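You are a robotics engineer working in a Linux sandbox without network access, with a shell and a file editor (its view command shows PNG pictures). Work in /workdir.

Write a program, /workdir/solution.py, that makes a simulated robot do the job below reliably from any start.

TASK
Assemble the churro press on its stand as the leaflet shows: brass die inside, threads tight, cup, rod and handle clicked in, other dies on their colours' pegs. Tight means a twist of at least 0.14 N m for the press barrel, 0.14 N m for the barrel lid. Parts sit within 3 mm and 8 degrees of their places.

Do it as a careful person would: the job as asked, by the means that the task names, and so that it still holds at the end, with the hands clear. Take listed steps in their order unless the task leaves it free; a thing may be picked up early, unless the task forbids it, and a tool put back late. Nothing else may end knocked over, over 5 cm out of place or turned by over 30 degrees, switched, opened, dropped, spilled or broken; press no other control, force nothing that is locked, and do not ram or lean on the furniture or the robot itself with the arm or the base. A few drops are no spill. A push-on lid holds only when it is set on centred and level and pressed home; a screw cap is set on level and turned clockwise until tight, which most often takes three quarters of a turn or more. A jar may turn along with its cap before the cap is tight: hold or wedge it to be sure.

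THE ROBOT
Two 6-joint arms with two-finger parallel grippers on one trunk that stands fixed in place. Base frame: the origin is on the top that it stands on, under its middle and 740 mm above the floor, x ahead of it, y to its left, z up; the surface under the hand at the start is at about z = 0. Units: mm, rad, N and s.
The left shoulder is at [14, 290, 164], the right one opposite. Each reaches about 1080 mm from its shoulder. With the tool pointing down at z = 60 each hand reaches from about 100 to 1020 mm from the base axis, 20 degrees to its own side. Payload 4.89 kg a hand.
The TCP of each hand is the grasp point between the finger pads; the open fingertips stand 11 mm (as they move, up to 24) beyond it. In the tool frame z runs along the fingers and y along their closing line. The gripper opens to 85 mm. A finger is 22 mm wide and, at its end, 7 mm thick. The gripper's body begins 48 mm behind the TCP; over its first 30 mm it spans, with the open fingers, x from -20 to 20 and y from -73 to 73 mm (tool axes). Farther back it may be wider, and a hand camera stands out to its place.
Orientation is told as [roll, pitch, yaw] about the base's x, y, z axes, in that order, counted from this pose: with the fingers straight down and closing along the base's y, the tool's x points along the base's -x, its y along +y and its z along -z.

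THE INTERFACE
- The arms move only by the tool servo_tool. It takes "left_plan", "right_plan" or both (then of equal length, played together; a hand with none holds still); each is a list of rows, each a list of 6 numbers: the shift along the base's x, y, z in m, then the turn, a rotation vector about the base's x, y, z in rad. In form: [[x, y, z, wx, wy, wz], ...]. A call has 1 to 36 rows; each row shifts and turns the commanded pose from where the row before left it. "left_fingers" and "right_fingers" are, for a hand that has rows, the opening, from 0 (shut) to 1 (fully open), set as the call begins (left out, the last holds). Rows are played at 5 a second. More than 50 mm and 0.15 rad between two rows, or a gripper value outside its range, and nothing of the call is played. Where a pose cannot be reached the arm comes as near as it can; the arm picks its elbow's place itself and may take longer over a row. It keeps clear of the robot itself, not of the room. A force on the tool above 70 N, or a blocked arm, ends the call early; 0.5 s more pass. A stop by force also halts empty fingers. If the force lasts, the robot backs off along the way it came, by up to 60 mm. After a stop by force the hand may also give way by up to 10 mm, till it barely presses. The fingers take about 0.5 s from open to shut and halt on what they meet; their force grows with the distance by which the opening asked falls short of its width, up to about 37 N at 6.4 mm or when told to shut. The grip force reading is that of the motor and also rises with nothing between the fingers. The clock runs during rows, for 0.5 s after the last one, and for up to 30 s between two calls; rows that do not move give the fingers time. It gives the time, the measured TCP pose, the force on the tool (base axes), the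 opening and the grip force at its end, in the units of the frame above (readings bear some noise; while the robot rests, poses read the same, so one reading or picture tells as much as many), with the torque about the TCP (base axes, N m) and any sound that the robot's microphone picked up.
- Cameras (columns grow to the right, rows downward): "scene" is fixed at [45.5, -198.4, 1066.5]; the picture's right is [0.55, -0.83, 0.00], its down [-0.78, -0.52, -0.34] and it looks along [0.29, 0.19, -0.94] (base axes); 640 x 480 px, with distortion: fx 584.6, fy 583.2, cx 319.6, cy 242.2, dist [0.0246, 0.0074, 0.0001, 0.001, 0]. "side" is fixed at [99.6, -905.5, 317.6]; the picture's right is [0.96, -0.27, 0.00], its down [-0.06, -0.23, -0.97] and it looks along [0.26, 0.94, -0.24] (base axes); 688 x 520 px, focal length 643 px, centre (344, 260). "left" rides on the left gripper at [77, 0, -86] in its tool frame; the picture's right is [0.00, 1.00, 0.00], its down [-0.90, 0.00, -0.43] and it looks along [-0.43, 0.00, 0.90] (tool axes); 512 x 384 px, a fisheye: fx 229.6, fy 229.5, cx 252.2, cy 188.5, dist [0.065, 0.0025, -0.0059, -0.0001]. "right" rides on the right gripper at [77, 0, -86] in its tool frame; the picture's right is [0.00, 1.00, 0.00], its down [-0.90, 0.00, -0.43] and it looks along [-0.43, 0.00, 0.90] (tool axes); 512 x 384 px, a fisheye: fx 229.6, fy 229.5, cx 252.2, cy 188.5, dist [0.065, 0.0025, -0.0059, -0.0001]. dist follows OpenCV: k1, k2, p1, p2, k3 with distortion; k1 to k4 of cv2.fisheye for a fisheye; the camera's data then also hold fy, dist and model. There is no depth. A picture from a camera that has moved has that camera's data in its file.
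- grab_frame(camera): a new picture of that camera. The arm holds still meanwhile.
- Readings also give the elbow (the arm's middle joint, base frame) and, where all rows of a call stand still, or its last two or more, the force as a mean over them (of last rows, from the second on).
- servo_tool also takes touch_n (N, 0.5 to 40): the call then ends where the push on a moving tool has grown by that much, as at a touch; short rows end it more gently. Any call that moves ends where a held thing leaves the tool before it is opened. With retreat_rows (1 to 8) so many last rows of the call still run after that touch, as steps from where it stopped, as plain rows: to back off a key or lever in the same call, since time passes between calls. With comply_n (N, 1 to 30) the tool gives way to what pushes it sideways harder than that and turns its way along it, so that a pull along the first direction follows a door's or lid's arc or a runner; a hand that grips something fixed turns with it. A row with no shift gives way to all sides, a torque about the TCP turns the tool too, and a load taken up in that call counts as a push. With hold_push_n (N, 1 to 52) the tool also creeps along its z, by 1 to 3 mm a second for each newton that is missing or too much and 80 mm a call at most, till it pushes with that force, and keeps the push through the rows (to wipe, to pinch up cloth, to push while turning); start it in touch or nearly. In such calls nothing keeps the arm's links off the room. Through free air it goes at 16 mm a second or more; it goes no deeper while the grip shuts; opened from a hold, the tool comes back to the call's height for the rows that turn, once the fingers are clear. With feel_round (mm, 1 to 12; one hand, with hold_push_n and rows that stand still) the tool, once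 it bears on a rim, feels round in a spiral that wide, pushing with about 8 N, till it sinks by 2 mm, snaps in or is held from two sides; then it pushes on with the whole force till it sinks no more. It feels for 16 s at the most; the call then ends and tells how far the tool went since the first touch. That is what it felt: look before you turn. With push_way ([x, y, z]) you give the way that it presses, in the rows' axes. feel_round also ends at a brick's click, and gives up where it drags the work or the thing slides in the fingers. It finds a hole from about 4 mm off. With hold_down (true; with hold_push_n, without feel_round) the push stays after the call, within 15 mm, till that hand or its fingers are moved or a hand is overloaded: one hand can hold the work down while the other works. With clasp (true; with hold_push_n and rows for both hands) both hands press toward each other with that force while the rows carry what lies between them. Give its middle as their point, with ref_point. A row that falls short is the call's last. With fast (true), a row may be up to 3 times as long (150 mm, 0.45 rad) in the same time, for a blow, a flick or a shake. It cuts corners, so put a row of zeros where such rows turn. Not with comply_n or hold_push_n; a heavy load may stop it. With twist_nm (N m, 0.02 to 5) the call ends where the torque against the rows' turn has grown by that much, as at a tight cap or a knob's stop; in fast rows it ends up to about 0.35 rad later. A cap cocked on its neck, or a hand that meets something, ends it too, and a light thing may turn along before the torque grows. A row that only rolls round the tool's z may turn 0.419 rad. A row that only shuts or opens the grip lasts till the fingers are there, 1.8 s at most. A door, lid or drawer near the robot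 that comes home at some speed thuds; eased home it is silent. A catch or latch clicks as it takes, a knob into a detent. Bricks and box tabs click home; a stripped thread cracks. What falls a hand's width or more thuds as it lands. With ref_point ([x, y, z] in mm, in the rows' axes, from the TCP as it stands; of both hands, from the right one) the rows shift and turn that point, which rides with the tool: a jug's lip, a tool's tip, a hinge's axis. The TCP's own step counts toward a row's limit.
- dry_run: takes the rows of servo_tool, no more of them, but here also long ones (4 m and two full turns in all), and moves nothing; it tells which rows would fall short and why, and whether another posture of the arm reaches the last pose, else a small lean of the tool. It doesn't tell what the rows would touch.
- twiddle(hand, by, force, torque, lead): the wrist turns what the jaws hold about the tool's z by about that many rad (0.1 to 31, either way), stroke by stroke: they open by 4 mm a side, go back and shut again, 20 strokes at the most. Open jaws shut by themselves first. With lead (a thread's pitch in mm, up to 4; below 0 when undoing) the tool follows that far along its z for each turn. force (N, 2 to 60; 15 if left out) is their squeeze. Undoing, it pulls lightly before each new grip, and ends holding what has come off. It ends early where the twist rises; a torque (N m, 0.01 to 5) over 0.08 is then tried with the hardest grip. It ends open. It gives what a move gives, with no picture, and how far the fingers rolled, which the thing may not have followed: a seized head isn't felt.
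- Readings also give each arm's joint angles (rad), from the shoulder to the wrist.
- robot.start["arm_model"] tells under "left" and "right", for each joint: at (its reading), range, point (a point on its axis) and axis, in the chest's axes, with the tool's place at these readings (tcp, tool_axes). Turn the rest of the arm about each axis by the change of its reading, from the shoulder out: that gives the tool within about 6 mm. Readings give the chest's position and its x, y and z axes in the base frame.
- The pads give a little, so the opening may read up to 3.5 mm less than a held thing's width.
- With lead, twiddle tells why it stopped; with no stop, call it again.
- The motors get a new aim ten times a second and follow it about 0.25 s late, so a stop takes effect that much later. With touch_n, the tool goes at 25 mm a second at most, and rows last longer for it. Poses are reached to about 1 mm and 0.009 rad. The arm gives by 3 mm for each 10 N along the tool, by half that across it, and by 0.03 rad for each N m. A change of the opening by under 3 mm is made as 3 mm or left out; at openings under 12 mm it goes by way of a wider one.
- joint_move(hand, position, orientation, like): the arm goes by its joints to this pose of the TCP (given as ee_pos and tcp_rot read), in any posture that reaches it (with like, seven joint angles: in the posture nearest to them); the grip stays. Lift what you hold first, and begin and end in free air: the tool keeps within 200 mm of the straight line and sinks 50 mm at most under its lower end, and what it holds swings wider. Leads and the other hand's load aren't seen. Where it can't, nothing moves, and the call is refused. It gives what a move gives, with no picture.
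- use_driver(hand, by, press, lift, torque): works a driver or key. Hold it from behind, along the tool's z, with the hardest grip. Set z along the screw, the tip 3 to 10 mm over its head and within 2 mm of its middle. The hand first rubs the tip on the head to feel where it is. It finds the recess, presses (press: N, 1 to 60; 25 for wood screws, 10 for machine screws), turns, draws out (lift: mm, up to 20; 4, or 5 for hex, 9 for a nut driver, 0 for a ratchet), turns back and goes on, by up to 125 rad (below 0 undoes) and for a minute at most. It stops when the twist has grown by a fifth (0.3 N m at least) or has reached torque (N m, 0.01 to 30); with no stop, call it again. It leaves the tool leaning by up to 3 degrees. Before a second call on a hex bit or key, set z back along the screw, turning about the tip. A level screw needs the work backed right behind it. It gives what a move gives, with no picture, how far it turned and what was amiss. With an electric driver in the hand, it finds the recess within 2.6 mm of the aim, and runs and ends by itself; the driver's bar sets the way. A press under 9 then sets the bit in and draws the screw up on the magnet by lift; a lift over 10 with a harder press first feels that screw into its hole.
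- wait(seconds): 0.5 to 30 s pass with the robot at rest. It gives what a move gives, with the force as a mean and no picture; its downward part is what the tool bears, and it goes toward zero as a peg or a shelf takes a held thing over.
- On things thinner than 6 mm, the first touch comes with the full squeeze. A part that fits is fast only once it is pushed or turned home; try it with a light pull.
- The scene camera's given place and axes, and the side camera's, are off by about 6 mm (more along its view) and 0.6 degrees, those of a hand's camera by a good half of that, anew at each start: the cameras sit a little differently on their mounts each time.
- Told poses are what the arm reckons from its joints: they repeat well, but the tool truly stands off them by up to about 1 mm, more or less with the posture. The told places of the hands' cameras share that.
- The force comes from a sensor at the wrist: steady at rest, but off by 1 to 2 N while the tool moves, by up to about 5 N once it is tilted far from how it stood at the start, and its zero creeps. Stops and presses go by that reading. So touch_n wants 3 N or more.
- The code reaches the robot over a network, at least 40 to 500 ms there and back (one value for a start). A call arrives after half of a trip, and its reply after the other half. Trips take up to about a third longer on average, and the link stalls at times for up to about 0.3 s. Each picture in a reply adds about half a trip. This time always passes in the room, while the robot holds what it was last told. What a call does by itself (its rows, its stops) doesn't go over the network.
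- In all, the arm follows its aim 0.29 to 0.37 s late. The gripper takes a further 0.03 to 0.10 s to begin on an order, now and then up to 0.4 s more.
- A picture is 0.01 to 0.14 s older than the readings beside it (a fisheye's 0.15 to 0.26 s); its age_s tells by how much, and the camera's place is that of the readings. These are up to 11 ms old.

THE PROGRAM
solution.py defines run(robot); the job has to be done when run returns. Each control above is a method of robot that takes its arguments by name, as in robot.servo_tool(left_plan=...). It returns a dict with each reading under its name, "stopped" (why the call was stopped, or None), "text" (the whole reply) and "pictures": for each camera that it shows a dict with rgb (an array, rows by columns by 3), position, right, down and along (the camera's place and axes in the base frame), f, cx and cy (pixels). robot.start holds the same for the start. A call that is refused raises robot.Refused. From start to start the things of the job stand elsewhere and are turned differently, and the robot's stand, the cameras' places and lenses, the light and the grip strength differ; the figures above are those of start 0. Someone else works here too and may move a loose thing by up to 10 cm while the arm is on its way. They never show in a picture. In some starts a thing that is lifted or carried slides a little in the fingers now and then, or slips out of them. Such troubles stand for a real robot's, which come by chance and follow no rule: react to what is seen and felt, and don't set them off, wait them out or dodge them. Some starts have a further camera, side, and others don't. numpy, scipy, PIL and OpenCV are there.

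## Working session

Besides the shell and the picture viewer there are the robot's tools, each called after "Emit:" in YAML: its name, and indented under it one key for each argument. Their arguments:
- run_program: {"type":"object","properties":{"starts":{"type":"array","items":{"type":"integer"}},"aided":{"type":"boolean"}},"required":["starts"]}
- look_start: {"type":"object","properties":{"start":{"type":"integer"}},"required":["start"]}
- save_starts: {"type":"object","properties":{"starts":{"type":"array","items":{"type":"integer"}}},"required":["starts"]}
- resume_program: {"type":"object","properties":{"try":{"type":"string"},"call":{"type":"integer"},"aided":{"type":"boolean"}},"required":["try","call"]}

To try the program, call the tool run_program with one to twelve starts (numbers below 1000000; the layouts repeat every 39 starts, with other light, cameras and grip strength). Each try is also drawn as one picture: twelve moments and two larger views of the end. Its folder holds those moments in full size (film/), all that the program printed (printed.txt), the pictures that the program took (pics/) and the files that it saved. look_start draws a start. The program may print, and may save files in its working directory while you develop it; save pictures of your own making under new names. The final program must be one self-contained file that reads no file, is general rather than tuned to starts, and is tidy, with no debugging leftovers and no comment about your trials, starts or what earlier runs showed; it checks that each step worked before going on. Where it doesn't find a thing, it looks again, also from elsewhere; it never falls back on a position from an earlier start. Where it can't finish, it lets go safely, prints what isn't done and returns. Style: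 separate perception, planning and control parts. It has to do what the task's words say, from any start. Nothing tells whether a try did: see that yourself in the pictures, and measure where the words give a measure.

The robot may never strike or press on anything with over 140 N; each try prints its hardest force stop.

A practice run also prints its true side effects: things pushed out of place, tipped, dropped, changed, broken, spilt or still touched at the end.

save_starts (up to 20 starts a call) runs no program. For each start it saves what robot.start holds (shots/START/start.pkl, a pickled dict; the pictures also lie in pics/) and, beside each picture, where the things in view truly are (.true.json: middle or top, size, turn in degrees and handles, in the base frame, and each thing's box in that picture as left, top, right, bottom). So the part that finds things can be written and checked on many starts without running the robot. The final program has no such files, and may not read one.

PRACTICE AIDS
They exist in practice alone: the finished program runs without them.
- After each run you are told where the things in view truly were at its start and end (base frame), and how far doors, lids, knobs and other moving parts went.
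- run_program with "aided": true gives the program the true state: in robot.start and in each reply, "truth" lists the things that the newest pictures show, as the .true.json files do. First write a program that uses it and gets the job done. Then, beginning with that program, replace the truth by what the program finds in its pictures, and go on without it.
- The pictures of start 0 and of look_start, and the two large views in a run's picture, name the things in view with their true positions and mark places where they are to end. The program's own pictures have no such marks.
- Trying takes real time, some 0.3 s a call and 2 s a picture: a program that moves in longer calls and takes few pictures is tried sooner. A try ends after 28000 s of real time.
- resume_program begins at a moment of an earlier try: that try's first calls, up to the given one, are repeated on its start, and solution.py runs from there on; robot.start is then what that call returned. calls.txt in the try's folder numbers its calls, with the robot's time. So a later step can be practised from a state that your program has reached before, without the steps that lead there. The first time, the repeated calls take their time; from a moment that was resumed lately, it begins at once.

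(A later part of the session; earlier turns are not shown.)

```bash
cd /workdir; cat runs/019_start0/trace.txt | cut -c1-260
```

```text
  58     82 survey d[0.8 0.1] yaw -0.1 boards 2 fix 3 | cup 0.59 0.7/0.0/t0 | brass 0.57 1.1/0.0/t0 | barrel 0.61 0.4/-2.3/t1 | piston 0.53 1.0/0.0/t0 | rod 0.41 1.5/-0.5/t0 | lid 0.78 0.5/-0.5/t0 | ring 0.64 0.9/0.0/t0 | handle 0.55 0.9/0.0/t0 | black 0.63 0.
  58     82 ===== nozzle cup cpu 36
  65    109 locate nozzle cup 0.56 at [425. 356.   8.] d[-0.4  0.6  0. ] tilt 0.0/0 yaw -0.0 
  65    109 plan_fetch seat True n 81 left w 58 lean 0/0 tcp [ 0.  0. 30.] 
  69    116 confirm True left d[-0.8  0.8  0. ] tilt 0.0/0 yaw -0.0 
  74    124 grip left F[-0.2  0.7  0. ] tw 0.00 w 58.1 off [-0.1 -0.3 -0.4] 
  76    126 find_foot d[-0.7  0.7 -0.3] tilt 0.0/0 yaw 0.3 
  81    134 find_held plan d[0.3 0.8 0.1] tilt 0.1/0 yaw 0.4 
  81    134 check_press d[1.6 0.6] yaw -0.1 
  83    136 hover True lean 0 true off [ 2.  0. 16.] tilt 0 
  85    139 touch True left F[-0.4  1.1  0.5] tw -0.01 w 58.1 foot 29.0 
  86    141 hop False [229.6  86.4] left F[ 0.   0.5 -0.3] tw 0.01 w 58.1 foot 29.6 
  87    143 hop True [227.3  86.8] left F[0.7 0.4 1.1] tw -0.02 w 58.1 foot 27.1 
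  88    144 touch True left F[-0.3  0.9  0. ] tw 0.00 w 58.1 foot 26.9 
  89    145 hop False [228.8  85.5] left F[ 0.7 -0.1  0.9] tw -0.02 w 58.1 foot 27.1 
  90    147 hop False [229.2  87.5] left F[ 0.1 -0.9 -0.5] tw 0.00 w 58.1 foot 28.1 
  91    149 hop True [227.7  85.7] left F[-0.1  0.8  1.6] tw -0.05 w 58.1 foot 26.0 
  92    150 touch True left F[-0.1  0.8  1.2] tw -0.03 w 58.1 foot 25.7 
  93    151 hop False [228.   87.7] left F[-0.2 -0.6  0.7] tw -0.02 w 58.1 foot 29.1 
  94    153 twist_about True -0.20 roll 0.50 z 56.0 left F[ 0.2 -0.3  0.9] tw 0.02 w 58.1 foot 26.4 
  95    155 twist_about True 0.40 roll 0.60 z 54.5 left F[0.2 0.5 2.2] tw -0.04 w 58.1 foot 24.9 
  97    157 twist_about True 0.55 roll 0.60 z 54.6 left F[ 0.  -0.7  0.7] tw -0.01 w 58.1 foot 25.0 
  98    160 twist_about True -1.50 roll 0.51 z 54.3 left F[0.6 1.  1.9] tw -0.03 w 58.1 foot 24.7 
 100    163 twist_about True 0.75 roll 0.60 z 54.2 left F[0.  0.6 1.6] tw -0.01 w 58.1 foot 24.6 
 101    164 hop False [230.   85.3] left F[0.6 2.  0.1] tw -0.03 w 58.1 foot 26.7 
 102    166 hop False [230.4  87.3] left F[0.2 0.6 1.1] tw -0.02 w 58.1 foot 25.0 
 103    168 hop False [226.5  85.9] left F[ 0.5  0.4 -0.1] tw -0.04 w 58.1 foot 27.1 
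 104    169 hop True [226.8  88. ] left F[ 0.7 -0.3  0.2] tw -0.02 w 58.1 foot 24.8 
 105    171 touch True left F[0.8 0.3 2.3] tw -0.02 w 58.1 foot 23.7 
 112    178 check_press d[0.7 0.2] yaw -0.0 
 116    184 touch True left F[-0.3 -0.5  0.3] tw 0.02 w 15.7 
 124    194    heard snap
 124    194 push_home True left F[-4.5  0.9 19.6] tw -0.05 w 16.1 
 125    196 press True nozzle cup true off [0. 0. 0.] tilt 0 
 125    196 ===== brass die cpu 41
 133    208 locate brass die 0.68 at [399. 280.   8.] d[-0.5  0.4  0. ] tilt 0.0/0 
 133    208 plan_fetch seat True n 37 left w 40.3 lean 0/0 tcp [ 0.   0.  29.6] 
 137    214 confirm True left d[0.2 0.9 0. ] tilt 0.0/0 
 142    222 grip left F[ 0.5 -0.1 -0.6] tw -0.01 w 40.9 off [0.3 0.6 0.4] 
 149    231 find_held plan d[ 0.5  0.1 -0.5] tilt 0.4/0 
 149    231 check_press d[0.9 0.6] yaw -0.1 
 151    233 hover True lean 0 true off [ 0.  0. 13.] tilt 1 
 153    236 touch True left F[0.4 0.4 2. ] tw 0.00 w 40.9 foot 43.1 
 157    241 is_seated True true off [0. 0. 0.] tilt 0 
 157    241 ===== press barrel cpu 44
 166    256 locate press barrel 0.70 at [ 423. -294.   38.] d[-0.5 -0.  -0.6] tilt 93.7/93 
 166    256 plan_fetch seat True n 40 right w 50.4 lean 44/50 tcp [ 6.9 -0.  66.6] [4s]
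 170    267 confirm True right d[-0.4 -0.  -0.6] tilt 93.7/93 
 175    275 grip right F[-0.6  0.2  0.5] tw -0.01 w 50.4 off [-0.6  0.1 -0.1] 
 182    286 find_held plan d[ 0.1  0.1 -0.5] tilt 0.1/1 
 182    286 check_press d[ 0.4 -0.4] yaw -0.4 
 184    289 hover True lean 49 true off [-1.  0. 25.] tilt 1 
 186    293 touch True right F[-0.2 -0.6  2.3] tw -0.02 w 50.4 foot 45.1 
 196    310 check_press d[ 0.8 -0.2] yaw -0.1 
 201    318 grip left F[-0.3  0.9  0. ] tw -0.03 w 50.4 off [ 0.1 -0.3 -0. ] 
 202    326    heard pop
 203    327 twist_about False -5.40 roll -2.70 z 147.4 left F[1.1 2.  2.5] tw 0.00 w 50.4 
 205    330    heard snap
 211    352 twist_about False -5.40 roll -2.70 z 144.4 left F[0.8 1.4 2. ] tw 0.05 w 50.4 
 218    370 twist_about True -5.40 roll 1.03 z 142.8 left F[ 0.  -0.4 -0.8] tw -0.18 w 49.7 
 236    394 tighten True roll 0.84 left F[ 0.1  0.1 -0.6] tw 0.41 w 49.7 
 239    398 screw true off [0. 0. 0.] tilt 0 
 239    398 ===== piston cpu 52
 249    412 locate piston 0.66 at [ 319. -332.    8.] d[ 0.4 -0.3  0. ] tilt 0.0/0 
 249    412 plan_fetch seat True n 330 right w 19 lean 0/0 tcp [ 0.   0.  40.4] 
 253    418 confirm True right d[ 0.4 -0.1  0. ] tilt 0.0/0 
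 258    426 grip right F[ 0.3 -0.5  0.5] tw 0.00 w 18.5 off [ 0.3  0.4 -0.2] 
 265    436 find_held plan d[ 1.2 -0.  -0.6] tilt 0.2/0 
 265    436 check_press d[ 0.7 -0.2] yaw -0.6 
 267    438 hover True lean 0 true off [ 0.  0. 99.] tilt 0 
 269    442 touch False right F[-0.7  0.4  0. ] tw -0.03 w 18.5 foot 134.6 
 272    447 ===== piston rod cpu 56
 279    459 locate piston rod 0.48 at [ 442. -396.    8.] d[-0.1 -0.6 -0.5] tilt 0.0/0 
 279    459 plan_fetch seat True n 552 right w 12 lean 0/0 tcp [  0.    0.  125.5] [3s]
 283    466 confirm True right d[-0.8 -0.9 -0.5] tilt 0.0/0 
 288    474 grip right F[ 0.2 -0.3  0.8] tw 0.01 w 11.9 off [ 0.1 -0.2 -0.2] 
 295    485 find_held plan d[ 0.6 -1.3 -0.3] tilt 0.2/0 
 295    485 check_press d[ 1.3 -0.8] yaw -0.6 
 297    488 hover True lean 0 true off [ 2.   0.  85.5] tilt 0 
 299    497 touch True right F[0.2 0.3 0.9] tw -0.01 w 11.9 foot 72.1 
 305    504    heard snap
 305    504 push_home True right F[-1.  -2.  14.3] tw -0.01 w 11.9 foot 70.7 
 310    512 ===== barrel lid cpu 61
 318    522 locate barrel lid 0.75 at [ 370. -223.    8.] d[ 0.2 -0.1 -0.5] tilt 0.0/0 
 318    522 plan_fetch seat True n 358 right w 59 lean 0/0 tcp [ 0.   0.  21.3] 
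 322    529 confirm True right d[ 0.1  0.1 -0.5] tilt 0.0/0 
 326    535 touch True right F[0.9 0.  0.8] tw 0.00 w 74.9 
 327    536 !! barrel lid: the fingers did not close on it
 334    544 missed ['barrel lid'] 
 340    552 locate barrel lid 0.74 at [ 329. -271.    8.] d[-0.3 -0.7 -0.5] tilt 0.0/0 
 340    552 plan_fetch seat True n 358 right w 59 lean 0/0 tcp [ 0.   0.  21.3] 
 344    558 confirm True right d[-0.2 -0.7 -0.5] tilt 0.0/0 
 349    566 grip right F[ 0.  -0.3 -0.5] tw -0.01 w 58.4 off [-0.3 -0.   0.1] 
 356    575 find_held plan d[ 0.7 -0.6 -0.6] tilt 0.4/0 
 356    575 check_press d[0.9 0. ] yaw -0.6 
 358    578 hover True lean 1 true off [ 0.   0.  74.5] tilt 0 
 360    586 touch True right F[ 0.2 -0.7  1.4] tw -0.02 w 58.4 foot 145.0 
 369    601 check_press d[1.7 0.7] yaw -0.3 
 374    609 grip left F[-2.5 -2.   1.3] tw 0.04 w 58.1 off [-0.6 -0.6 -0.2] 
 377    620 twist_about False -5.40 roll -2.70 z 164.4 left F[-0.5  0.9  4. ] tw 0.04 w 58.1 
 385    645 twist_about False -5.40 roll -2.70 z 161.7 left F[-0.5  0.9  3.5] tw 0.01 w 58.8 
 392    664 twist_about True -5.40 roll 1.07 z 161.1 left F[-0.3 -0.2  0.7] tw -0.19 w 58.8 
 407    683 tighten True roll 0.91 left F[-0.2 -1.  -0.6] tw 0.47 w 58.8 
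 410    687 screw true off [0.  0.  0.5] tilt 0 
 410    687 ===== buffer ring cpu 70
 421    703 locate buffer ring 0.66 at [ 306. -418.    8.] d[ 0.  -0.4  0. ] tilt 0.0/0 
 421    703 plan_fetch seat True n 355 right w 25.6 lean 10/10 tcp [ 3.5 -0.  27.7] 
 425    710 confirm True right d[ 0.  -0.5  0. ] tilt 0.0/0 
 430    718 grip right F[-0.5  1.   0.1] tw 0.04 w 25.2 off [0.3 0.2 0.4] 
 438    729 find_held plan d[-0.   0.1 -0.8] tilt 0.3/0 
 438    729 check_press d[1.2 0. ] yaw -0.6 
 440    732 hover True lean 10 true off [ 1.  0. 57.] tilt 0 
 442    739 touch True right F[ 1.2 -0.1  0.3] tw -0.01 w 25.2 foot 155.9 
 446    743 is_seated True true off [1. 0. 0.] tilt 0 
 446    743 ===== cross handle cpu 75
 454    755 locate cross handle 0.65 at [ 256. -207.    8.] d[ 0.3 -0.5  0. ] tilt 0.0/0 yaw -0.4 
 454    755 plan_fetch seat True n 22 right w 24 lean 0/0 tcp [ 0.   0.  26.1] 
 458    764 confirm True right d[ 0.1 -0.3  0. ] tilt 0.0/0 yaw -0.4 
 463    772 grip right F[ 0.4  0.4 -0.1] tw -0.01 w 24.1 off [-0.3 -0.4 -0.1] 
 471    783 find_held plan d[ 0.1 -0.2 -0.7] tilt 0.2/0 yaw -0.4 
 471    783 check_press d[1.  0.6] yaw -0.4 
 473    786 hover True lean 0 true off [ 1.  2. 18.] tilt 1 
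 475    790 touch True right F[ 0.  -0.1  1.5] tw 0.00 w 24.1 foot 197.1 
 483    800    heard snap
 483    800 push_home True right F[-0.8 -3.8 20.2] tw -0.01 w 24.1 foot 195.8 
 488    807 ===== black die cpu 79
 498    821 locate black die 0.58 at [325. 346.   8.] d[0.1 0.5 0. ] tilt 0.0/0 
 498    821 plan_fetch seat True n 22 left w 40.3 lean 20/20 tcp [ 1.9 -7.  26.8] 
 502    826 confirm True left d[ 0.3 -0.1  0. ] tilt 0.0/0 
 507    834 grip left F[-0.2  0.  -0.3] tw -0.01 w 40.9 off [-0.3 -0.1  0.2] 
 515    846 find_held plan d[-0.8 -0.1  0.2] tilt 0.2/0 
 515    846 check_press d[ 0.7 -0.4] yaw -0.3 
 517    849 hover True lean 20 true off [ 1.8  0.  27. ] tilt 0 
 519    852 touch True left F[ 1.1  0.  -0.2] tw 0.01 w 40.9 foot 36.1 
 520    853 hop False [157.1 132.4] left F[ 0.  -0.7 -0.3] tw 0.04 w 40.9 foot 35.9 
 521    855 hop True [154.7 132.2] left F[ 1.3 -0.2 -0.6] tw 0.05 w 40.9 foot 30.3 
 522    857 touch True left F[1.1 0.  1.1] tw -0.01 w 40.9 foot 19.3 
 526    862 is_seated True true off [ 0.8 -1.   1. ] tilt 0 
 526    862 ===== blue die cpu 83
 536    878 locate blue die 0.73 at [264. 409.   8.] d[-0.4  0.6  0. ] tilt 0.0/0 
 536    878 plan_fetch seat True n 18 left w 40.3 lean 20/20 tcp [ 7.2 -0.  26.8] 
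 536    878 can_carry left False 
 536    878 can_carry left False 
 536    878 can_carry left False 
 540    885 confirm True left d[0.4 0.6 0. ] tilt 0.0/0 
 545    893 grip left F[ 0.1 -0.5 -0.8] tw -0.06 w 40.2 off [-0.9 -0.3 -0.5] 
 553    906 find_held plan d[ 1.  -0.4 -0.2] tilt 0.2/0 
 553    906 check_press d[0.8 0.7] yaw -0.1 
 555    909 hover True lean 30 true off [ 1.  1. 27.] tilt 0 
 557    914 touch True left F[-0.3 -0.5  1. ] tw -0.04 w 40.2 foot 18.7 
 561    918 is_seated True true off [1. 1. 1.] tilt 0 
 561    918 ===== green die cpu 90
 572    935 locate green die 0.55 at [309. 213.   5.] d[ 0.2  0.5 -1.2] tilt 16.9/19 
 572    935 plan_fetch seat True n 30 left w 40.3 lean 6/20 tcp [ 1.9  7.  26.8] 
 576    943 confirm True left d[-0.1  0.4 -1.2] tilt 16.9/19 
 581    951 grip left F[-0.1  0.  -0.2] tw 0.00 w 40.2 off [-0.4 -0.4 -0.4] 
 590    960 find_held plan d[ 0.5 -0.2 -1.2] tilt 0.1/2 
 590    960 check_press d[-0.2 -1. ] yaw -0.1 
 592    963 hover True lean 20 true off [ 0. -1. 29.] tilt 2 
 594    968 touch True left F[-0.8 -0.6  0.3] tw 0.04 w 40.2 foot 18.3 
 598    972 is_seated True true off [ 0. -1.  1.] tilt 0 
 598    972 ===== red die cpu 95
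 607    986 locate red die 0.75 at [110. 231.   0.] d[ 0.6 -0.2  0. ] tilt 0.0/0 
 607    986 plan_fetch seat True n 13 left w 40.3 lean 20/20 tcp [ 1.9 -7.  26.8] 
 607    986 can_carry left False 
 611    993 confirm True left d[ 0.4 -0.7  0. ] tilt 0.0/0 
 616   1001 grip left F[-0.5 -0.4  0.2] tw -0.02 w 40.2 off [-0.1  0.2  0.3] 
 623   1012 find_held plan d[ 0.2  0.1 -0.3] tilt 0.4/0 
 623   1012 check_press d[0.5 0.4] yaw -0.3 
 625   1015 hover True lean 20 true off [ 0.2 -0.  27. ] tilt 0 
 627   1020 touch True left F[-0.8  1.1  0.9] tw -0.06 w 40.2 foot 18.9 
 631   1024 is_seated True true off [ 0.2 -0.   1. ] tilt 0 
 635   1031 !! The churro press is assembled.
```

View /workdir/runs/019_start0/film.png

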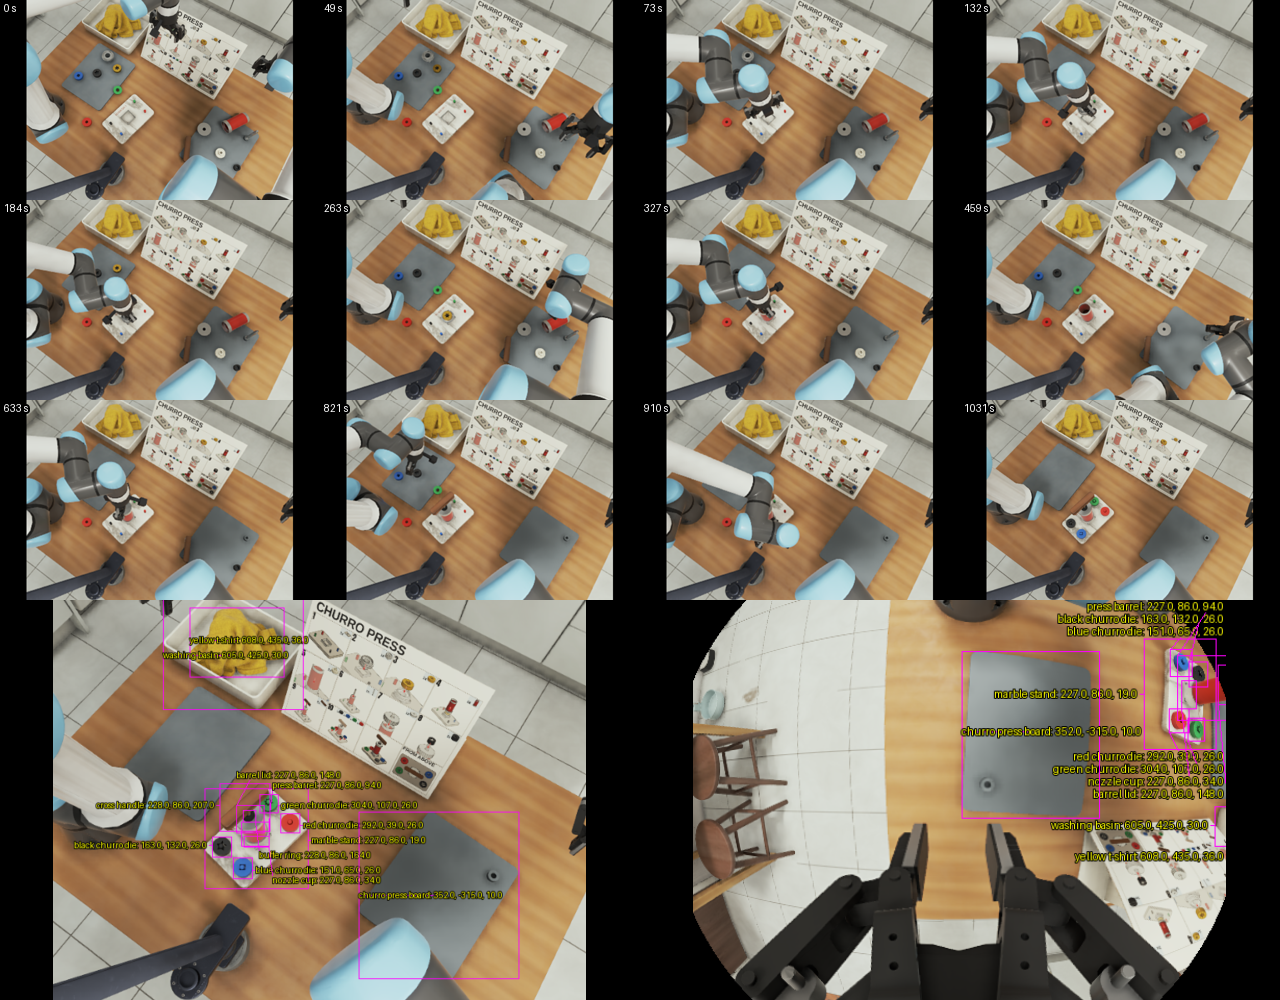

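```bash
cd /workdir; cat > tools/tr.sh <<'E'
#!/bin/bash
# compact trace
grep -v -E "confirm True|plan_fetch seat True n [1-9]|find_held plan [^S]*$|heard|twist_about False -[345]|is_seated True|grip (left|right)" /workdir/runs/$1/trace.txt | cut -c1-${2:-170}
E
chmod +x tools/tr.sh; tools/tr.sh 019_start1; echo; tools/tr.sh 019_start4 | head -120
```

```text
  58     90 survey d[0.3 0.2] yaw 0.4 boards 2 fix 3 | cup 0.57 0.5/0.0/t0 | brass 0.61 0.4/0.0/t0 | barrel 0.57 0.3/-1.1/t-0 | piston 0.52 0.4/0.0/t0 | rod 0.25 1.9/-0.5
  58     90 ===== nozzle cup cpu 35
  64    117 locate nozzle cup 0.55 at [470. 339.   8.] d[ 0.3 -0.4  0. ] tilt 0.0/0 yaw 5.0 
  75    135 find_foot d[-0.5 -0.1  0.6] tilt 0.3/0 yaw 0.1 
  80    144 check_press d[ 0.6 -0.4] yaw 0.6 
  82    147 hover True lean 0 true off [ 1. -1. 15.] tilt 0 
  84    150 touch True left F[-0.5  0.7 -0.6] tw 0.02 w 58.0 foot 29.0 
  85    152 hop False [323.7 -27.9] left F[0.3 0.6 1.5] tw -0.02 w 58.0 foot 30.6 
  86    154 hop True [323.4 -25.5] left F[0.4 0.3 0. ] tw 0.00 w 58.0 foot 25.0 
  87    156 touch True left F[-0.8 -0.9  1.3] tw 0.01 w 58.0 foot 20.3 
  94    164 check_press d[0.3 0.5] yaw 0.5 
  98    171 touch True left F[0.3 1.3 0.1] tw -0.01 w 15.6 
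 107    184 push_home True left F[-4.5  6.4 24.7] tw 0.01 w 16.3 
 108    186 press True nozzle cup true off [0. 0. 0.] tilt 0 
 108    186 ===== brass die cpu 40
 116    199 locate brass die 0.66 at [462. 249.   8.] d[-0.1  0.1  0. ] tilt 0.0/0 
 132    224 check_press d[0.3 0. ] yaw 0.5 
 134    227 hover True lean 0 true off [ 0.  1. 13.] tilt 0 
 136    231 touch True left F[-0.4  0.1  1.1] tw 0.00 w 40.1 foot 43.0 
 140    236 ===== press barrel cpu 43
 149    251 locate press barrel 0.64 at [ 363. -379.   37.] d[-0.1  0.3 -0.6] tilt 92.4/93 
 166    287 check_press d[0.1 0.6] yaw 0.5 
 168    290 hover True lean 50 true off [ 0.  1. 26.] tilt 0 
 170    294 touch True right F[-0.5 -0.7  2.1] tw 0.04 w 50.4 foot 45.0 
 178    307 check_press d[0.5 0. ] yaw 0.3 
 200    372 twist_about True -5.40 roll 1.02 z 143.5 right F[-0.3 -0.2  0.1] tw -0.26 w 50.4 
 213    391 tighten True roll 0.88 right F[ 0.6 -0.2  0. ] tw 0.35 w 50.4 
 216    396 screw true off [0. 0. 0.] tilt 0 
 216    396 ===== piston cpu 51
 226    412 locate piston 0.66 at [ 398. -411.    8.] d[-0.2  0.3  0. ] tilt 0.0/0 
 237    431 hover False lean 0 true off [  74. -385.  -19.] tilt 0 
 242    436 hover True lean 0 true off [  37. -374.  -30.] tilt 0 
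 244    440 touch True right F[0.4 0.4 1. ] tw 0.01 w 18.4 foot 7.9 
 247    445 put_down done 
 247    445 !! piston: it has to be gripped in another way
 254    455 locate piston 0.66 at [ 360. -400.    8.] d[-0.1 -0.1  0. ] tilt 0.0/0 
 270    480 check_press d[ 0.6 -0.2] yaw 0.3 
 272    484 hover True lean 0 true off [  1.   0. 100.] tilt 0 
 274    488 touch False right F[ 0.4 -0.2 -0.1] tw -0.02 w 18.8 foot 134.1 
 277    493 ===== piston rod cpu 58
 284    505 locate piston rod 0.44 at [ 462. -398.    8.] d[-0.3  0.  -0.5] tilt 0.0/0 
 300    533 check_press d[ 0.1 -0.2] yaw 0.3 
 302    537 hover True lean 0 true off [ 0.  -1.  84.5] tilt 0 
 304    546 touch True right F[ 0.  -0.1  0.8] tw 0.01 w 12.0 foot 72.2 
 310    554 push_home True right F[-1.5 -2.2 15.4] tw 0.01 w 12.0 foot 70.8 
 316    564 ===== barrel lid cpu 64
 324    575 locate barrel lid 0.64 at [ 391. -195.    7.] d[-0.7  0.5  0.4] tilt 13.3/14 
 340    602 check_press d[-0.1 -0.5] yaw 0.3 
 342    606 hover True lean 10 true off [ 0.  -1.  74.5] tilt 0 
 344    614 touch True right F[0.4 1.  1.4] tw -0.01 w 58.7 foot 144.9 
 351    624 check_press d[0.2 1. ] yaw 0.4 
 373    688 twist_about True -5.40 roll 1.07 z 160.7 right F[-0.7  1.  -0.1] tw -0.20 w 58.0 
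 394    719 tighten True roll 0.85 right F[-0.4 -0.3 -0.4] tw 0.43 w 58.0 
 397    724 screw true off [0.  1.  0.5] tilt 0 
 397    724 ===== buffer ring cpu 70
 405    737 locate buffer ring 0.48 at [ 513. -406.    6.] d[-0.5  0.4 -0.8] tilt 31.6/32 
 421    769 check_press d[ 0.  -0.2] yaw 0.4 
 423    772 hover True lean 10 true off [ 0. -1. 57.] tilt 1 
 425    779 touch True right F[ 0.1 -0.5  0.5] tw 0.02 w 26.0 foot 155.9 
 429    784 ===== cross handle cpu 76
 437    796 locate cross handle 0.68 at [ 291. -292.    8.] d[-0.4 -0.4  0. ] tilt 0.0/0 yaw 0.5 
 455    826 check_press d[-1.2 -0.8] yaw 0.5 
 457    830 hover True lean 10 true off [-1.  0. 18.] tilt 0 
 459    834 touch True right F[0.1 0.1 0.7] tw -0.02 w 23.9 foot 197.1 
 467    845 push_home True right F[-0.4  0.7 18.5] tw -0.02 w 23.9 foot 195.7 
 474    856 ===== black die cpu 80
 484    873 locate black die 0.53 at [286. 408.   8.] d[ 0.2 -0.2  0. ] tilt 0.0/0 
 503    907 check_press d[-0.9  0.9] yaw 0.3 
 505    910 hover True lean 20 true off [-0.7  1.9 27. ] tilt 0 
 507    915 touch True left F[0.5 0.  0.6] tw -0.01 w 40.9 foot 19.0 
 511    920 ===== blue die cpu 85
 520    936 locate blue die 0.70 at [270. 348.   8.] d[ 0.5 -0.3  0. ] tilt 0.0/0 
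 538    967 check_press d[0.1 0. ] yaw 0.6 
 540    970 hover True lean 20 true off [ 0.3 -0.1 27. ] tilt 0 
 542    975 touch True left F[-0.4  0.7 -0.1] tw -0.01 w 40.9 foot 19.1 
 546    980 ===== green die cpu 89
 555    994 locate green die 0.66 at [379. 250.   8.] d[-0.3  0.2  0. ] tilt 0.0/0 
 571   1023 check_press d[-0.3  1.2] yaw 0.4 
 573   1027 hover True lean 20 true off [ 0.7  2.1 27. ] tilt 0 
 575   1031 touch True left F[ 0.3 -0.3  0.7] tw 0.00 w 40.9 foot 19.1 
 579   1036 ===== red die cpu 94
 589   1053 locate red die 0.78 at [191. 228.   0.] d[-0.4 -0.   0. ] tilt 0.0/0 
 606   1083 check_press d[0. 0.] yaw 0.5 
 608   1086 hover True lean 20 true off [ 0.7 -1.9 28. ] tilt 0 
 610   1091 touch True left F[0.1 1.8 1.5] tw -0.05 w 40.1 foot 18.8 
 617   1102 !! The churro press is assembled.

  58     86 survey d[ 0.2 -0.6] yaw -0.4 boards 2 fix 3 | cup 0.60 0.4/0.0/t0 | brass 0.48 0.4/0.4/t-2 | barrel 0.58 0.8/2.3/t-1 | piston 0.48 0.4/1.0/t-3 | rod 0.29 1.1/
  58     86 ===== nozzle cup cpu 34
  65    112 locate nozzle cup 0.59 at [430. 299.   8.] d[ 0.7 -0.4  0. ] tilt 0.0/0 yaw 2.0 
  76    130 find_foot d[-0.1  0.3  0.4] tilt 0.0/0 yaw -1.1 
  81    137 check_press d[-0.  -1.9] yaw -0.3 
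  83    140 hover True lean 0 true off [ 0. -2. 16.] tilt 0 
  85    142 touch True left F[ 0.2  0.  -0.4] tw -0.02 w 57.9 foot 30.2 
  86    144 hop False [336.4  15. ] left F[-0.2  0.5  1.3] tw -0.04 w 57.9 foot 29.9 
  87    146 hop False [335.6  17.2] left F[-0.1  0.  -0.2] tw -0.02 w 57.9 foot 28.7 
  88    148 hop False [335.2  15.2] left F[-0.1  0.3 -0.1] tw -0.03 w 57.9 foot 30.3 
  89    150 hop False [337.1  15.9] left F[0.  0.1 0.9] tw -0.01 w 57.9 foot 29.4 
  90    151 hop False [334.8  16.3] left F[ 1.4 -0.1  0. ] tw -0.04 w 57.9 foot 30.3 
  91    153 hop True [336.8  17. ] left F[-0.5  0.6  0.8] tw -0.02 w 57.9 foot 27.9 
  92    154 touch True left F[0.1 1.2 0.3] tw -0.02 w 57.9 foot 27.3 
  93    156 twist_about True -0.20 roll -0.58 z 57.7 left F[-0.4  0.8  1.1] tw -0.02 w 57.9 foot 27.1 
  94    157 twist_about True 0.40 roll -0.53 z 54.6 left F[ 0.2 -0.5 -0.2] tw -0.02 w 57.9 foot 24.0 
  95    158 twist_about True 0.55 roll -0.52 z 54.3 left F[ 0.1 -0.7  0.3] tw -0.01 w 57.9 foot 23.7 
 102    166 check_press d[ 0.3 -0.8] yaw -0.2 
 106    172 touch True left F[-0.3 -0.1  1.2] tw 0.02 w 16.0 
 113    181 push_home True left F[-2.6  2.1 18.7] tw 0.02 w 16.3 
 114    183 press True nozzle cup true off [0. 0. 0.] tilt 0 
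 114    183 ===== brass die cpu 40
 122    195 locate brass die 0.46 at [443. 159.   7.] d[ 0.4  0.2 -0.4] tilt 20.5/22 
 138    218 check_press d[-0.1 -0.6] yaw -0.5 
 140    221 hover True lean 0 true off [-1. -1. 13.] tilt 1 
 142    224 touch True left F[0.2 0.2 2.1] tw 0.00 w 40.0 foot 43.1 
 146    228 ===== press barrel cpu 44
 155    242 locate press barrel 0.60 at [ 422. -277.   40.] d[-0.5  0.5 -0.2] tilt 98.1/98 
 171    274 check_press d[-1.1 -0.1] yaw -0.0 
 173    277 hover True lean 60 true off [-1. -1. 26.] tilt 1 
 175    281 touch True right F[ 0.1  0.2 -1.6] tw 0.00 w 49.9 foot 44.4 
 185    297 check_press d[-0.3 -0. ] yaw -0.4 
 207    359 twist_about True -5.40 roll 1.07 z 144.0 left F[-0.6 -0.1  0.4] tw -0.23 w 50.6 
 226    384 tighten True roll 0.87 left F[ 0.  -0.9  0.1] tw 0.55 w 50.6 
 229    389 screw true off [-1.  0.  0.] tilt 0 
 229    389 ===== piston cpu 52
 241    405 locate piston 0.61 at [ 342. -484.    7.] d[0.  0.7 0.5] tilt 21.0/23 
 257    432 check_press d[-1.5  0.5] yaw -0.5 
 259    435 hover True lean 0 true off [ -2.   0. 100.] tilt 2 
 261    439 touch False right F[-0.3  0.   0.5] tw 0.00 w 18.9 foot 133.4 
 264    443 ===== piston rod cpu 57
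 271    456 locate piston rod 0.47 at [ 420. -440.    8.] d[-0.3  0.4 -0.5] tilt 0.0/0 
 287    482 check_press d[-0.7  1.2] yaw -0.4 
 289    485 hover True lean 0 true off [-1.   2.  85.5] tilt 0 
 291    494 touch True right F[ 0.  -0.2  1. ] tw 0.00 w 12.2 foot 72.1 
 296    501 push_home True right F[-0.8 -2.  12.6] tw -0.01 w 12.2 foot 70.7 
 301    508 ===== barrel lid cpu 62
 309    519 locate barrel lid 0.73 at [ 319. -283.    8.] d[-0.2  0.6 -0.5] tilt 0.0/0 
 325    544 check_press d[-1.2  1.1] yaw -0.5 
 327    547 hover True lean 0 true off [-1.   1.  73.5] tilt 0 
 329    554 touch True right F[ 0.  -1.3  1.5] tw 0.01 w 58.9 foot 144.8 
 339    571 check_press d[0.1 0.2] yaw -0.5 
 361    634 twist_about True -5.40 roll 1.07 z 161.4 left F[0.2 0.3 0.7] tw -0.22 w 58.9 
 377    655 tighten True roll 0.90 left F[ 0.  -0.1  0.1] tw 0.37 w 58.9 
 380    660 screw true off [-1.   0.   0.5] tilt 0 
 380    660 ===== buffer ring cpu 68
 390    676 locate buffer ring 0.60 at [ 433. -478.    8.] d[0.4 1.1 0. ] tilt 0.0/0 
 398    688 touch True right F[ 1.  -0.1  0.8] tw -0.02 w 41.9 
 399    689 !! buffer ring: the fingers did not close on it
 406    699 locate buffer ring 0.61 at [ 433. -478.    8.] d[0.5 1.  0. ] tilt 0.0/0 
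 422    723 check_press d[-0.7  0.4] yaw -0.3 
 424    726 hover True lean 0 true off [ 0.  1. 57.] tilt 0 
 426    733 touch True right F[0.1 0.4 0.5] tw 0.00 w 25.6 foot 156.2 
 430    738 ===== cross handle cpu 74
 438    751 locate cross handle 0.71 at [ 275. -418.    8.] d[-0.4  1.2  0. ] tilt 0.0/0 yaw 0.3 
 455    785 check_press d[-2.8  1. ] yaw -0.7 
 457    789 hover True lean 40 true off [-2.  0. 17.] tilt 0 
 459    793 touch True right F[0.4 0.2 1.3] tw -0.01 w 24.0 foot 197.3 
 467    803 push_home True right F[ 0.2 -0.6 20.2] tw -0.01 w 24.0 foot 195.9 
 474    813 ===== black die cpu 85
 474    813 travel no route right [282.   3. 271.] -> [ 450. -450.  320.] 
 475    815 travel no route right [282.   3. 351.] -> [ 450. -450.  320.] 
 475    815 !! black die: the right arm finds no way back
 475    815 travel no route right [282.   3. 351.] -> [ 450. -450.  320.] 
 476    816 travel no route right [282.   3. 400.] -> [ 450. -450.  320.] 
 476    816 !! black die: the right arm finds no way back
 476    816 travel no route right [282.   3. 400.] -> [ 450. -450.  320.] 
 477    818 travel no route right [282.   3. 400.] -> [ 450. -450.  320.] 
 477    818 !! black die: the right arm finds no way back
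 477    818 travel no route right [282.   3. 400.] -> [ 450. -450.  320.] 
 478    818 travel no route right [282.   3. 400.] -> [ 450. -450.  320.] 
 478    818 !! black die: the right arm finds no way back
 478    818 travel no route right [282.   3. 400.] -> [ 450. -450.  320.] 
 479    820 travel no route right [282.   3. 400.] -> [ 450. -450.  320.] 
 479    820 !! black die: the right arm finds no way back
 479    820 travel no route right [282.   3. 400.] -> [ 450. -450.  320.] 
 480    821 travel no route right [282.   3. 400.] -> [ 450. -450.  320.] 
 480    821 !! black die: the right arm finds no way back
 480    821 travel no route right [282.   3. 400.] -> [ 450. -450.  320.] 
 481    822 travel no route right [282.   3. 400.] -> [ 450. -450.  320.] 
 481    822 !! black die: the right arm finds no way back
 481    822 travel no route right [282.   3. 400.] -> [ 450. -450.  320.] 
 482    823 travel no route right [282.   3. 400.] -> [ 450. -450.  320.] 
 482    823 !! black die: the right arm finds no way back
 482    823 travel no route right [282.   3. 400.] -> [ 450. -450.  320.] 
 483    824 travel no route right [282.   3. 400.] -> [ 450. -450.  320.] 
 483    824 !! black die: the right arm finds no way back
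 483    824 ===== blue die cpu 86
 483    824 travel no route right [282.   3. 400.] -> [ 450. -450.  320.] 
 484    825 travel no route right [282.   3. 400.] -> [ 450. -450.  320.] 
 484    825 !! blue die: the right arm finds no way back
 484    825 travel no route right [282.   3. 400.] -> [ 450. -450.  320.] 
 485    826 travel no route right [282.   3. 400.] -> [ 450. -450.  320.] 
 485    826 !! blue die: the right arm finds no way back
 485    826 travel no route right [282.   3. 400.] -> [ 450. -450.  320.] 
 486    827 travel no route right [282.   3. 400.] -> [ 450. -450.  320.] 
 486    827 !! blue die: the right arm finds no way back
 486    827 travel no route right [282.   3. 400.] -> [ 450. -450.  320.] 
 487    828 travel no route right [282.   3. 400.] -> [ 450. -450.  320.] 
 487    828 !! blue die: the right arm finds no way back
 487    828 travel no route right [282.   3. 400.] -> [ 450. -450.  320.] 
 488    829 travel no route right [282.   3. 400.] -> [ 450. -450.  320.] 
 488    829 !! blue die: the right arm finds no way back
 488    829 travel no route right [282.   3. 400.] -> [ 450. -450.  320.] 
 489    830 travel no route right [282.   3. 400.] -> [ 450. -450.  320.] 
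 489    830 !! blue die: the right arm finds no way back
 489    830 travel no route right [282.   3. 400.] -> [ 450. -450.  320.] 
 490    831 travel no route right [282.   3. 400.] -> [ 450. -450.  320.] 
 490    831 !! blue die: the right arm finds no way back
 490    831 travel no route right [282.   3. 400.] -> [ 450. -450.  320.] 
```

```bash
cd /workdir; tools/tr.sh 019_start3 | head -170
```

```text
  55     79 survey d[-0.   0.1] yaw -0.5 boards 2 fix 3 | cup 0.56 0.7/0.0/t0 | brass 0.64 0.9/0.0/t0 | barrel 0.46 0.9/-1.0/t1 | piston 0.56 0.4/0.0/t0 | rod 0.33 0.9/-0
  55     79 ===== nozzle cup cpu 33
  64    107 locate nozzle cup 0.62 at [489. 270.   8.] d[-0.5  0.2  0. ] tilt 0.0/0 yaw 34.0 
  77    130 find_foot d[-0.6  0.4 -0.4] tilt 0.4/0 yaw 32.7 
  82    137 check_press d[ 0.4 -0. ] yaw -0.4 
  84    140 hover True lean 0 true off [ 1.  0. 16.] tilt 1 
  86    142 touch True left F[1.  0.4 0.8] tw 0.01 w 57.0 foot 30.7 
  87    144 hop False [231.8  42.2] left F[0.4 0.7 1.1] tw 0.02 w 57.0 foot 30.6 
  88    146 hop False [229.7  43.4] left F[0.4 0.6 0.8] tw 0.01 w 57.0 foot 30.5 
  89    148 hop False [230.7  41.6] left F[-0.4  0.6  1.4] tw 0.02 w 57.0 foot 30.5 
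  90    149 hop False [231.7  43.4] left F[0.4 1.  1. ] tw 0.02 w 57.0 foot 30.5 
  91    151 hop False [229.7  42.2] left F[0.4 0.8 1.4] tw 0.01 w 57.0 foot 30.1 
  92    153 hop False [230.7  44. ] left F[ 0.3 -0.1  0.3] tw 0.00 w 57.0 foot 30.2 
  93    156 twist_about False -0.20 roll 0.11 z 62.2 left F[-0.9  1.3  4.1] tw -0.01 w 57.0 foot 30.2 
  95    162 twist_about False 0.40 roll 0.51 z 62.1 left F[ 0.5 -0.2  3.8] tw 0.00 w 57.0 foot 30.1 
  97    168 twist_about True 0.55 roll 0.95 z 60.8 left F[ 0.7 -0.1  0.3] tw 0.01 w 57.0 foot 28.8 
  98    170 twist_about True -1.50 roll 0.84 z 57.6 left F[0.5 0.4 0.6] tw 0.00 w 57.0 foot 25.6 
  99    172 twist_about True 0.75 roll 0.91 z 54.7 left F[0.8 0.  0.4] tw 0.00 w 57.0 foot 22.7 
 106    180 check_press d[-0.  -0.2] yaw -0.5 
 110    186 touch True left F[-1.1  1.   0.9] tw -0.01 w 16.0 
 120    198 push_home True left F[-7.6  2.9 30.8] tw -0.05 w 16.3 
 121    200 press True nozzle cup true off [0. 0. 0.] tilt 0 
 121    200 ===== brass die cpu 39
 129    212 locate brass die 0.60 at [372. 257.   8.] d[-0.4 -0.2  0. ] tilt 0.0/0 
 145    234 check_press d[0.1 0.2] yaw -0.5 
 147    236 hover True lean 0 true off [ 0.  1. 13.] tilt 0 
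 149    239 touch True left F[0.2 0.4 2. ] tw 0.00 w 40.6 foot 43.2 
 153    244 ===== press barrel cpu 41
 162    260 locate press barrel 0.63 at [ 572. -303.   29.] d[ 0.1 -0.2 -0.7] tilt 92.6/92 
 162    260 plan_fetch seat False n 20 right w 50.4 lean 7/90 tcp [-8.9  0.  34.4] [27s]
 180    314 hover True lean 10 true off [ 210. -103.  -47.] tilt 90 
 182    318 touch True right F[-0.2 -0.1 -0.4] tw 0.00 w 49.3 foot 28.3 
 185    323 put_down done 
 192    331 locate press barrel 0.65 at [440.  -5.  30.] d[-0.1  0.4  0.2] tilt 92.6/93 
 208    360 check_press d[0.5 0.8] yaw -0.5 
 210    362 hover True lean 49 true off [-1.  1. 26.] tilt 1 
 212    366 touch True right F[ 0.2  0.4 -1.6] tw -0.01 w 49.3 foot 45.3 
 222    383 check_press d[-0.1 -0.4] yaw 0.3 
 246    446 twist_about True -5.40 roll 1.05 z 144.6 left F[-0.3 -1.   0.6] tw -0.23 w 50.6 
 266    472 tighten True roll 0.84 left F[-0.4 -1.3  0. ] tw 0.49 w 50.6 
 269    476 screw true off [0. 0. 0.] tilt 0 
 269    476 ===== piston cpu 78
 280    492 locate piston 0.65 at [ 364. -434.    8.] d[ 0.6 -0.3  0. ] tilt 0.0/0 
 296    517 check_press d[0.1 0.2] yaw 0.4 
 298    520 hover True lean 0 true off [ 0.  1. 99.] tilt 0 
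 300    523 touch False right F[-0.6  0.3 -0.2] tw -0.03 w 17.9 foot 134.4 
 303    528 ===== piston rod cpu 82
 310    540 locate piston rod 0.43 at [ 449. -417.    8.] d[ 0.1 -0.3 -0.5] tilt 0.0/0 
 326    566 check_press d[0.6 0.3] yaw 0.4 
 328    569 hover True lean 0 true off [-1.   0.  84.5] tilt 0 
 330    578 touch True right F[-0.3 -0.1  1.1] tw 0.00 w 12.2 foot 72.4 
 338    588 push_home True right F[-2.6 -0.8 20. ] tw 0.00 w 12.2 foot 71.0 
 344    597 ===== barrel lid cpu 88
 352    608 locate barrel lid 0.75 at [ 400. -299.    8.] d[ 0.6  0.  -0.5] tilt 0.0/0 
 368    632 check_press d[-0.3 -0.5] yaw 0.5 
 370    634 hover True lean 0 true off [-1.   0.  74.5] tilt 0 
 372    642 touch True right F[ 0.3 -1.2  1.2] tw 0.01 w 57.9 foot 145.2 
 381    657 check_press d[-1.2 -0.7] yaw 0.2 
 404    720 twist_about True -5.40 roll 1.06 z 162.4 left F[ 0.4 -0.8  0.3] tw -0.20 w 58.9 
 419    739 tighten True roll 0.91 left F[ 0.3 -1.6  0.3] tw 0.52 w 58.9 
 422    743 screw true off [-1.   0.   0.5] tilt 0 
 422    743 ===== buffer ring cpu 92
 433    760 locate buffer ring 0.64 at [ 355. -187.    0.] d[0.5 0.2 0. ] tilt 0.0/0 
 449    783 check_press d[-0.7 -0.2] yaw 0.0 
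 451    786 hover True lean 0 true off [-1.  0. 56.] tilt 0 
 453    792 touch True right F[0.4 0.4 0.6] tw 0.01 w 25.3 foot 156.2 
 457    797 ===== cross handle cpu 96
 465    809 locate cross handle 0.66 at [ 271. -338.    8.] d[-0.5 -0.2  0. ] tilt 0.0/0 yaw 0.2 
 483    838 check_press d[-0.7 -0.1] yaw 0.3 
 485    841 hover True lean 10 true off [-1.  0. 17.] tilt 0 
 487    844 touch True right F[-0.2 -0.1  1.3] tw 0.01 w 24.0 foot 197.4 
 493    852 push_home True right F[-0.2 -1.6 14.9] tw 0.00 w 24.0 foot 196.0 
 498    859 ===== black die cpu 102
 508    875 locate black die 0.55 at [375. 345.   8.] d[-0.1 -0.1  0. ] tilt 0.0/0 
 526    905 check_press d[-1.4 -1.2] yaw 0.6 
 528    908 hover True lean 20 true off [-2.3 -2.1 27. ] tilt 0 
 530    911 touch True left F[ 0.3  0.1 -0.4] tw 0.00 w 40.6 foot 35.6 
 531    912 hop False [187.4 113.8] left F[ 0.4  0.7 -0.1] tw 0.02 w 40.6 foot 37.2 
 532    914 hop True [188.6 115.9] left F[-0.2  0.1 -0.3] tw 0.03 w 40.6 foot 31.8 
 533    917 touch True left F[ 0.2 -0.8 -0.4] tw -0.01 w 40.6 foot 19.0 
 537    921 ===== blue die cpu 106
 546    934 locate blue die 0.70 at [320. 414.   8.] d[-0.4 -0.1  0. ] tilt 0.0/0 
 546    934 can_carry left False 
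 546    934 can_carry left False 
 546    934 can_carry left False 
 546    934 can_carry left False 
 546    934 can_carry left False 
 546    934 doubt blue die 
 546    934 !! blue die: there is no way to grip it
 575    967 search red 0.73 0.6/0.0/t0 | green 0.67 0.7/0.0/t0 | blue 0.44 0.9/0.0/t0 [8s]
 584    985 locate blue die 0.42 at [320. 414.   8.] d[-0.4 -0.2  0. ] tilt 0.0/0 [9s]
 584    985 can_carry left False 
 584    985 can_carry left False 
 584    985 can_carry left False 
 584    985 can_carry left False 
 584    985 can_carry left False 
 584    985 doubt blue die 
 584    985 !! blue die: there is no way to grip it
 613   1018 search red 0.73 0.6/0.0/t0 | green 0.68 0.5/0.0/t0 | blue 0.44 0.9/0.0/t0 [6s]
 622   1033 locate blue die 0.42 at [320. 414.   8.] d[-0.4 -0.   0. ] tilt 0.0/0 [7s]
 622   1033 can_carry left False 
 622   1033 can_carry left False 
 622   1033 can_carry left False 
 622   1033 can_carry left False 
 622   1033 can_carry left False 
 622   1033 doubt blue die 
 622   1033 !! blue die: there is no way to grip it
 651   1066 search red 0.73 0.6/0.0/t0 | green 0.69 0.6/0.0/t0 | blue 0.44 0.8/0.0/t0 [6s]
 660   1081 locate blue die 0.42 at [320. 414.   8.] d[-0.3 -0.2  0. ] tilt 0.0/0 [7s]
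 660   1081 can_carry left False 
 660   1081 can_carry left False 
 660   1081 can_carry left False 
 660   1081 can_carry left False 
 660   1081 can_carry left False 
 660   1081 doubt blue die 
 660   1081 !! blue die: there is no way to grip it
 689   1114 search red 0.73 0.6/0.0/t0 | green 0.69 0.6/0.0/t0 | blue 0.44 0.9/0.0/t0 [7s]
 698   1131 locate blue die 0.42 at [320. 414.   8.] d[-0.4 -0.2  0. ] tilt 0.0/0 [8s]
 698   1131 can_carry left False 
 698   1131 can_carry left False 
 698   1131 can_carry left False 
 698   1131 can_carry left False 
 698   1131 can_carry left False 
 698   1131 doubt blue die 
 698   1131 !! blue die: there is no way to grip it
 727   1164 search red 0.73 0.5/0.0/t0 | green 0.68 0.4/0.0/t0 | blue 0.44 0.9/0.0/t0 [8s]
 736   1181 locate blue die 0.42 at [320. 414.   8.] d[-0.4 -0.3  0. ] tilt 0.0/0 [9s]
 736   1181 can_carry left False 
 736   1181 can_carry left False 
 736   1181 can_carry left False 
 736   1181 can_carry left False 
 736   1181 can_carry left False 
 736   1181 doubt blue die 
 736   1181 !! blue die: there is no way to grip it
 765   1214 search red 0.73 0.6/0.0/t0 | green 0.68 0.5/0.0/t0 | blue 0.44 0.9/0.0/t0 [8s]
 774   1231 locate blue die 0.42 at [319. 414.   8.] d[-0.5 -0.1  0. ] tilt 0.0/0 [9s]
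 774   1231 can_carry left False 
 774   1231 can_carry left False 
 774   1231 can_carry left False 
 774   1231 can_carry left False 
 774   1231 can_carry left False 
 774   1231 doubt blue die 
 774   1231 !! blue die: there is no way to grip it
 803   1265 search red 0.73 0.5/0.0/t0 | green 0.68 0.6/0.0/t0 | blue 0.44 0.9/0.0/t0 [8s]
 812   1282 locate blue die 0.41 at [319. 414.   8.] d[-0.6 -0.   0. ] tilt 0.0/0 [9s]
 812   1282 can_carry left False 
 812   1282 can_carry left False 
 812   1282 can_carry left False 
 812   1282 can_carry left False 
 812   1282 can_carry left False 
 812   1282 doubt blue die 
 812   1282 !! blue die: there is no way to grip it
 841   1316 search red 0.73 0.6/0.0/t0 | green 0.68 0.6/0.0/t0 | blue 0.44 0.9/0.0/t0 [7s]
 850   1332 locate blue die 0.43 at [320. 414.   8.] d[-0.4 -0.   0. ] tilt 0.0/0 [8s]
 850   1332 can_carry left False 
 850   1332 can_carry left False 
 850   1332 can_carry left False 
 850   1332 can_carry left False 
 850   1332 can_carry left False 
 850   1332 doubt blue die 
 850   1332 !! blue die: there is no way to grip it
 850   1332 ===== green die cpu 201
 858   1348 locate green die 0.64 at [241. 224.   8.] d[-0.2 -0.1  0. ] tilt 0.0/0 
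 875   1377 check_press d[-1.7 -1.7] yaw 0.6 
 877   1380 hover True lean 20 true off [-1.7 -1.9 27. ] tilt 0 
 879   1383 touch True left F[-0.1 -0.7  0.9] tw -0.01 w 40.6 foot 36.0 
 880   1385 hop False [311.5  40.6] left F[ 0.4 -0.7  0.4] tw -0.03 w 40.6 foot 36.6 
 881   1387 hop True [312.7  42.7] left F[-0.2 -0.8 -0.1] tw -0.01 w 40.6 foot 31.0 
 882   1389 touch True left F[ 0.2 -0.9  0.3] tw -0.02 w 40.6 foot 19.1 
 886   1393 ===== red die cpu 206
```

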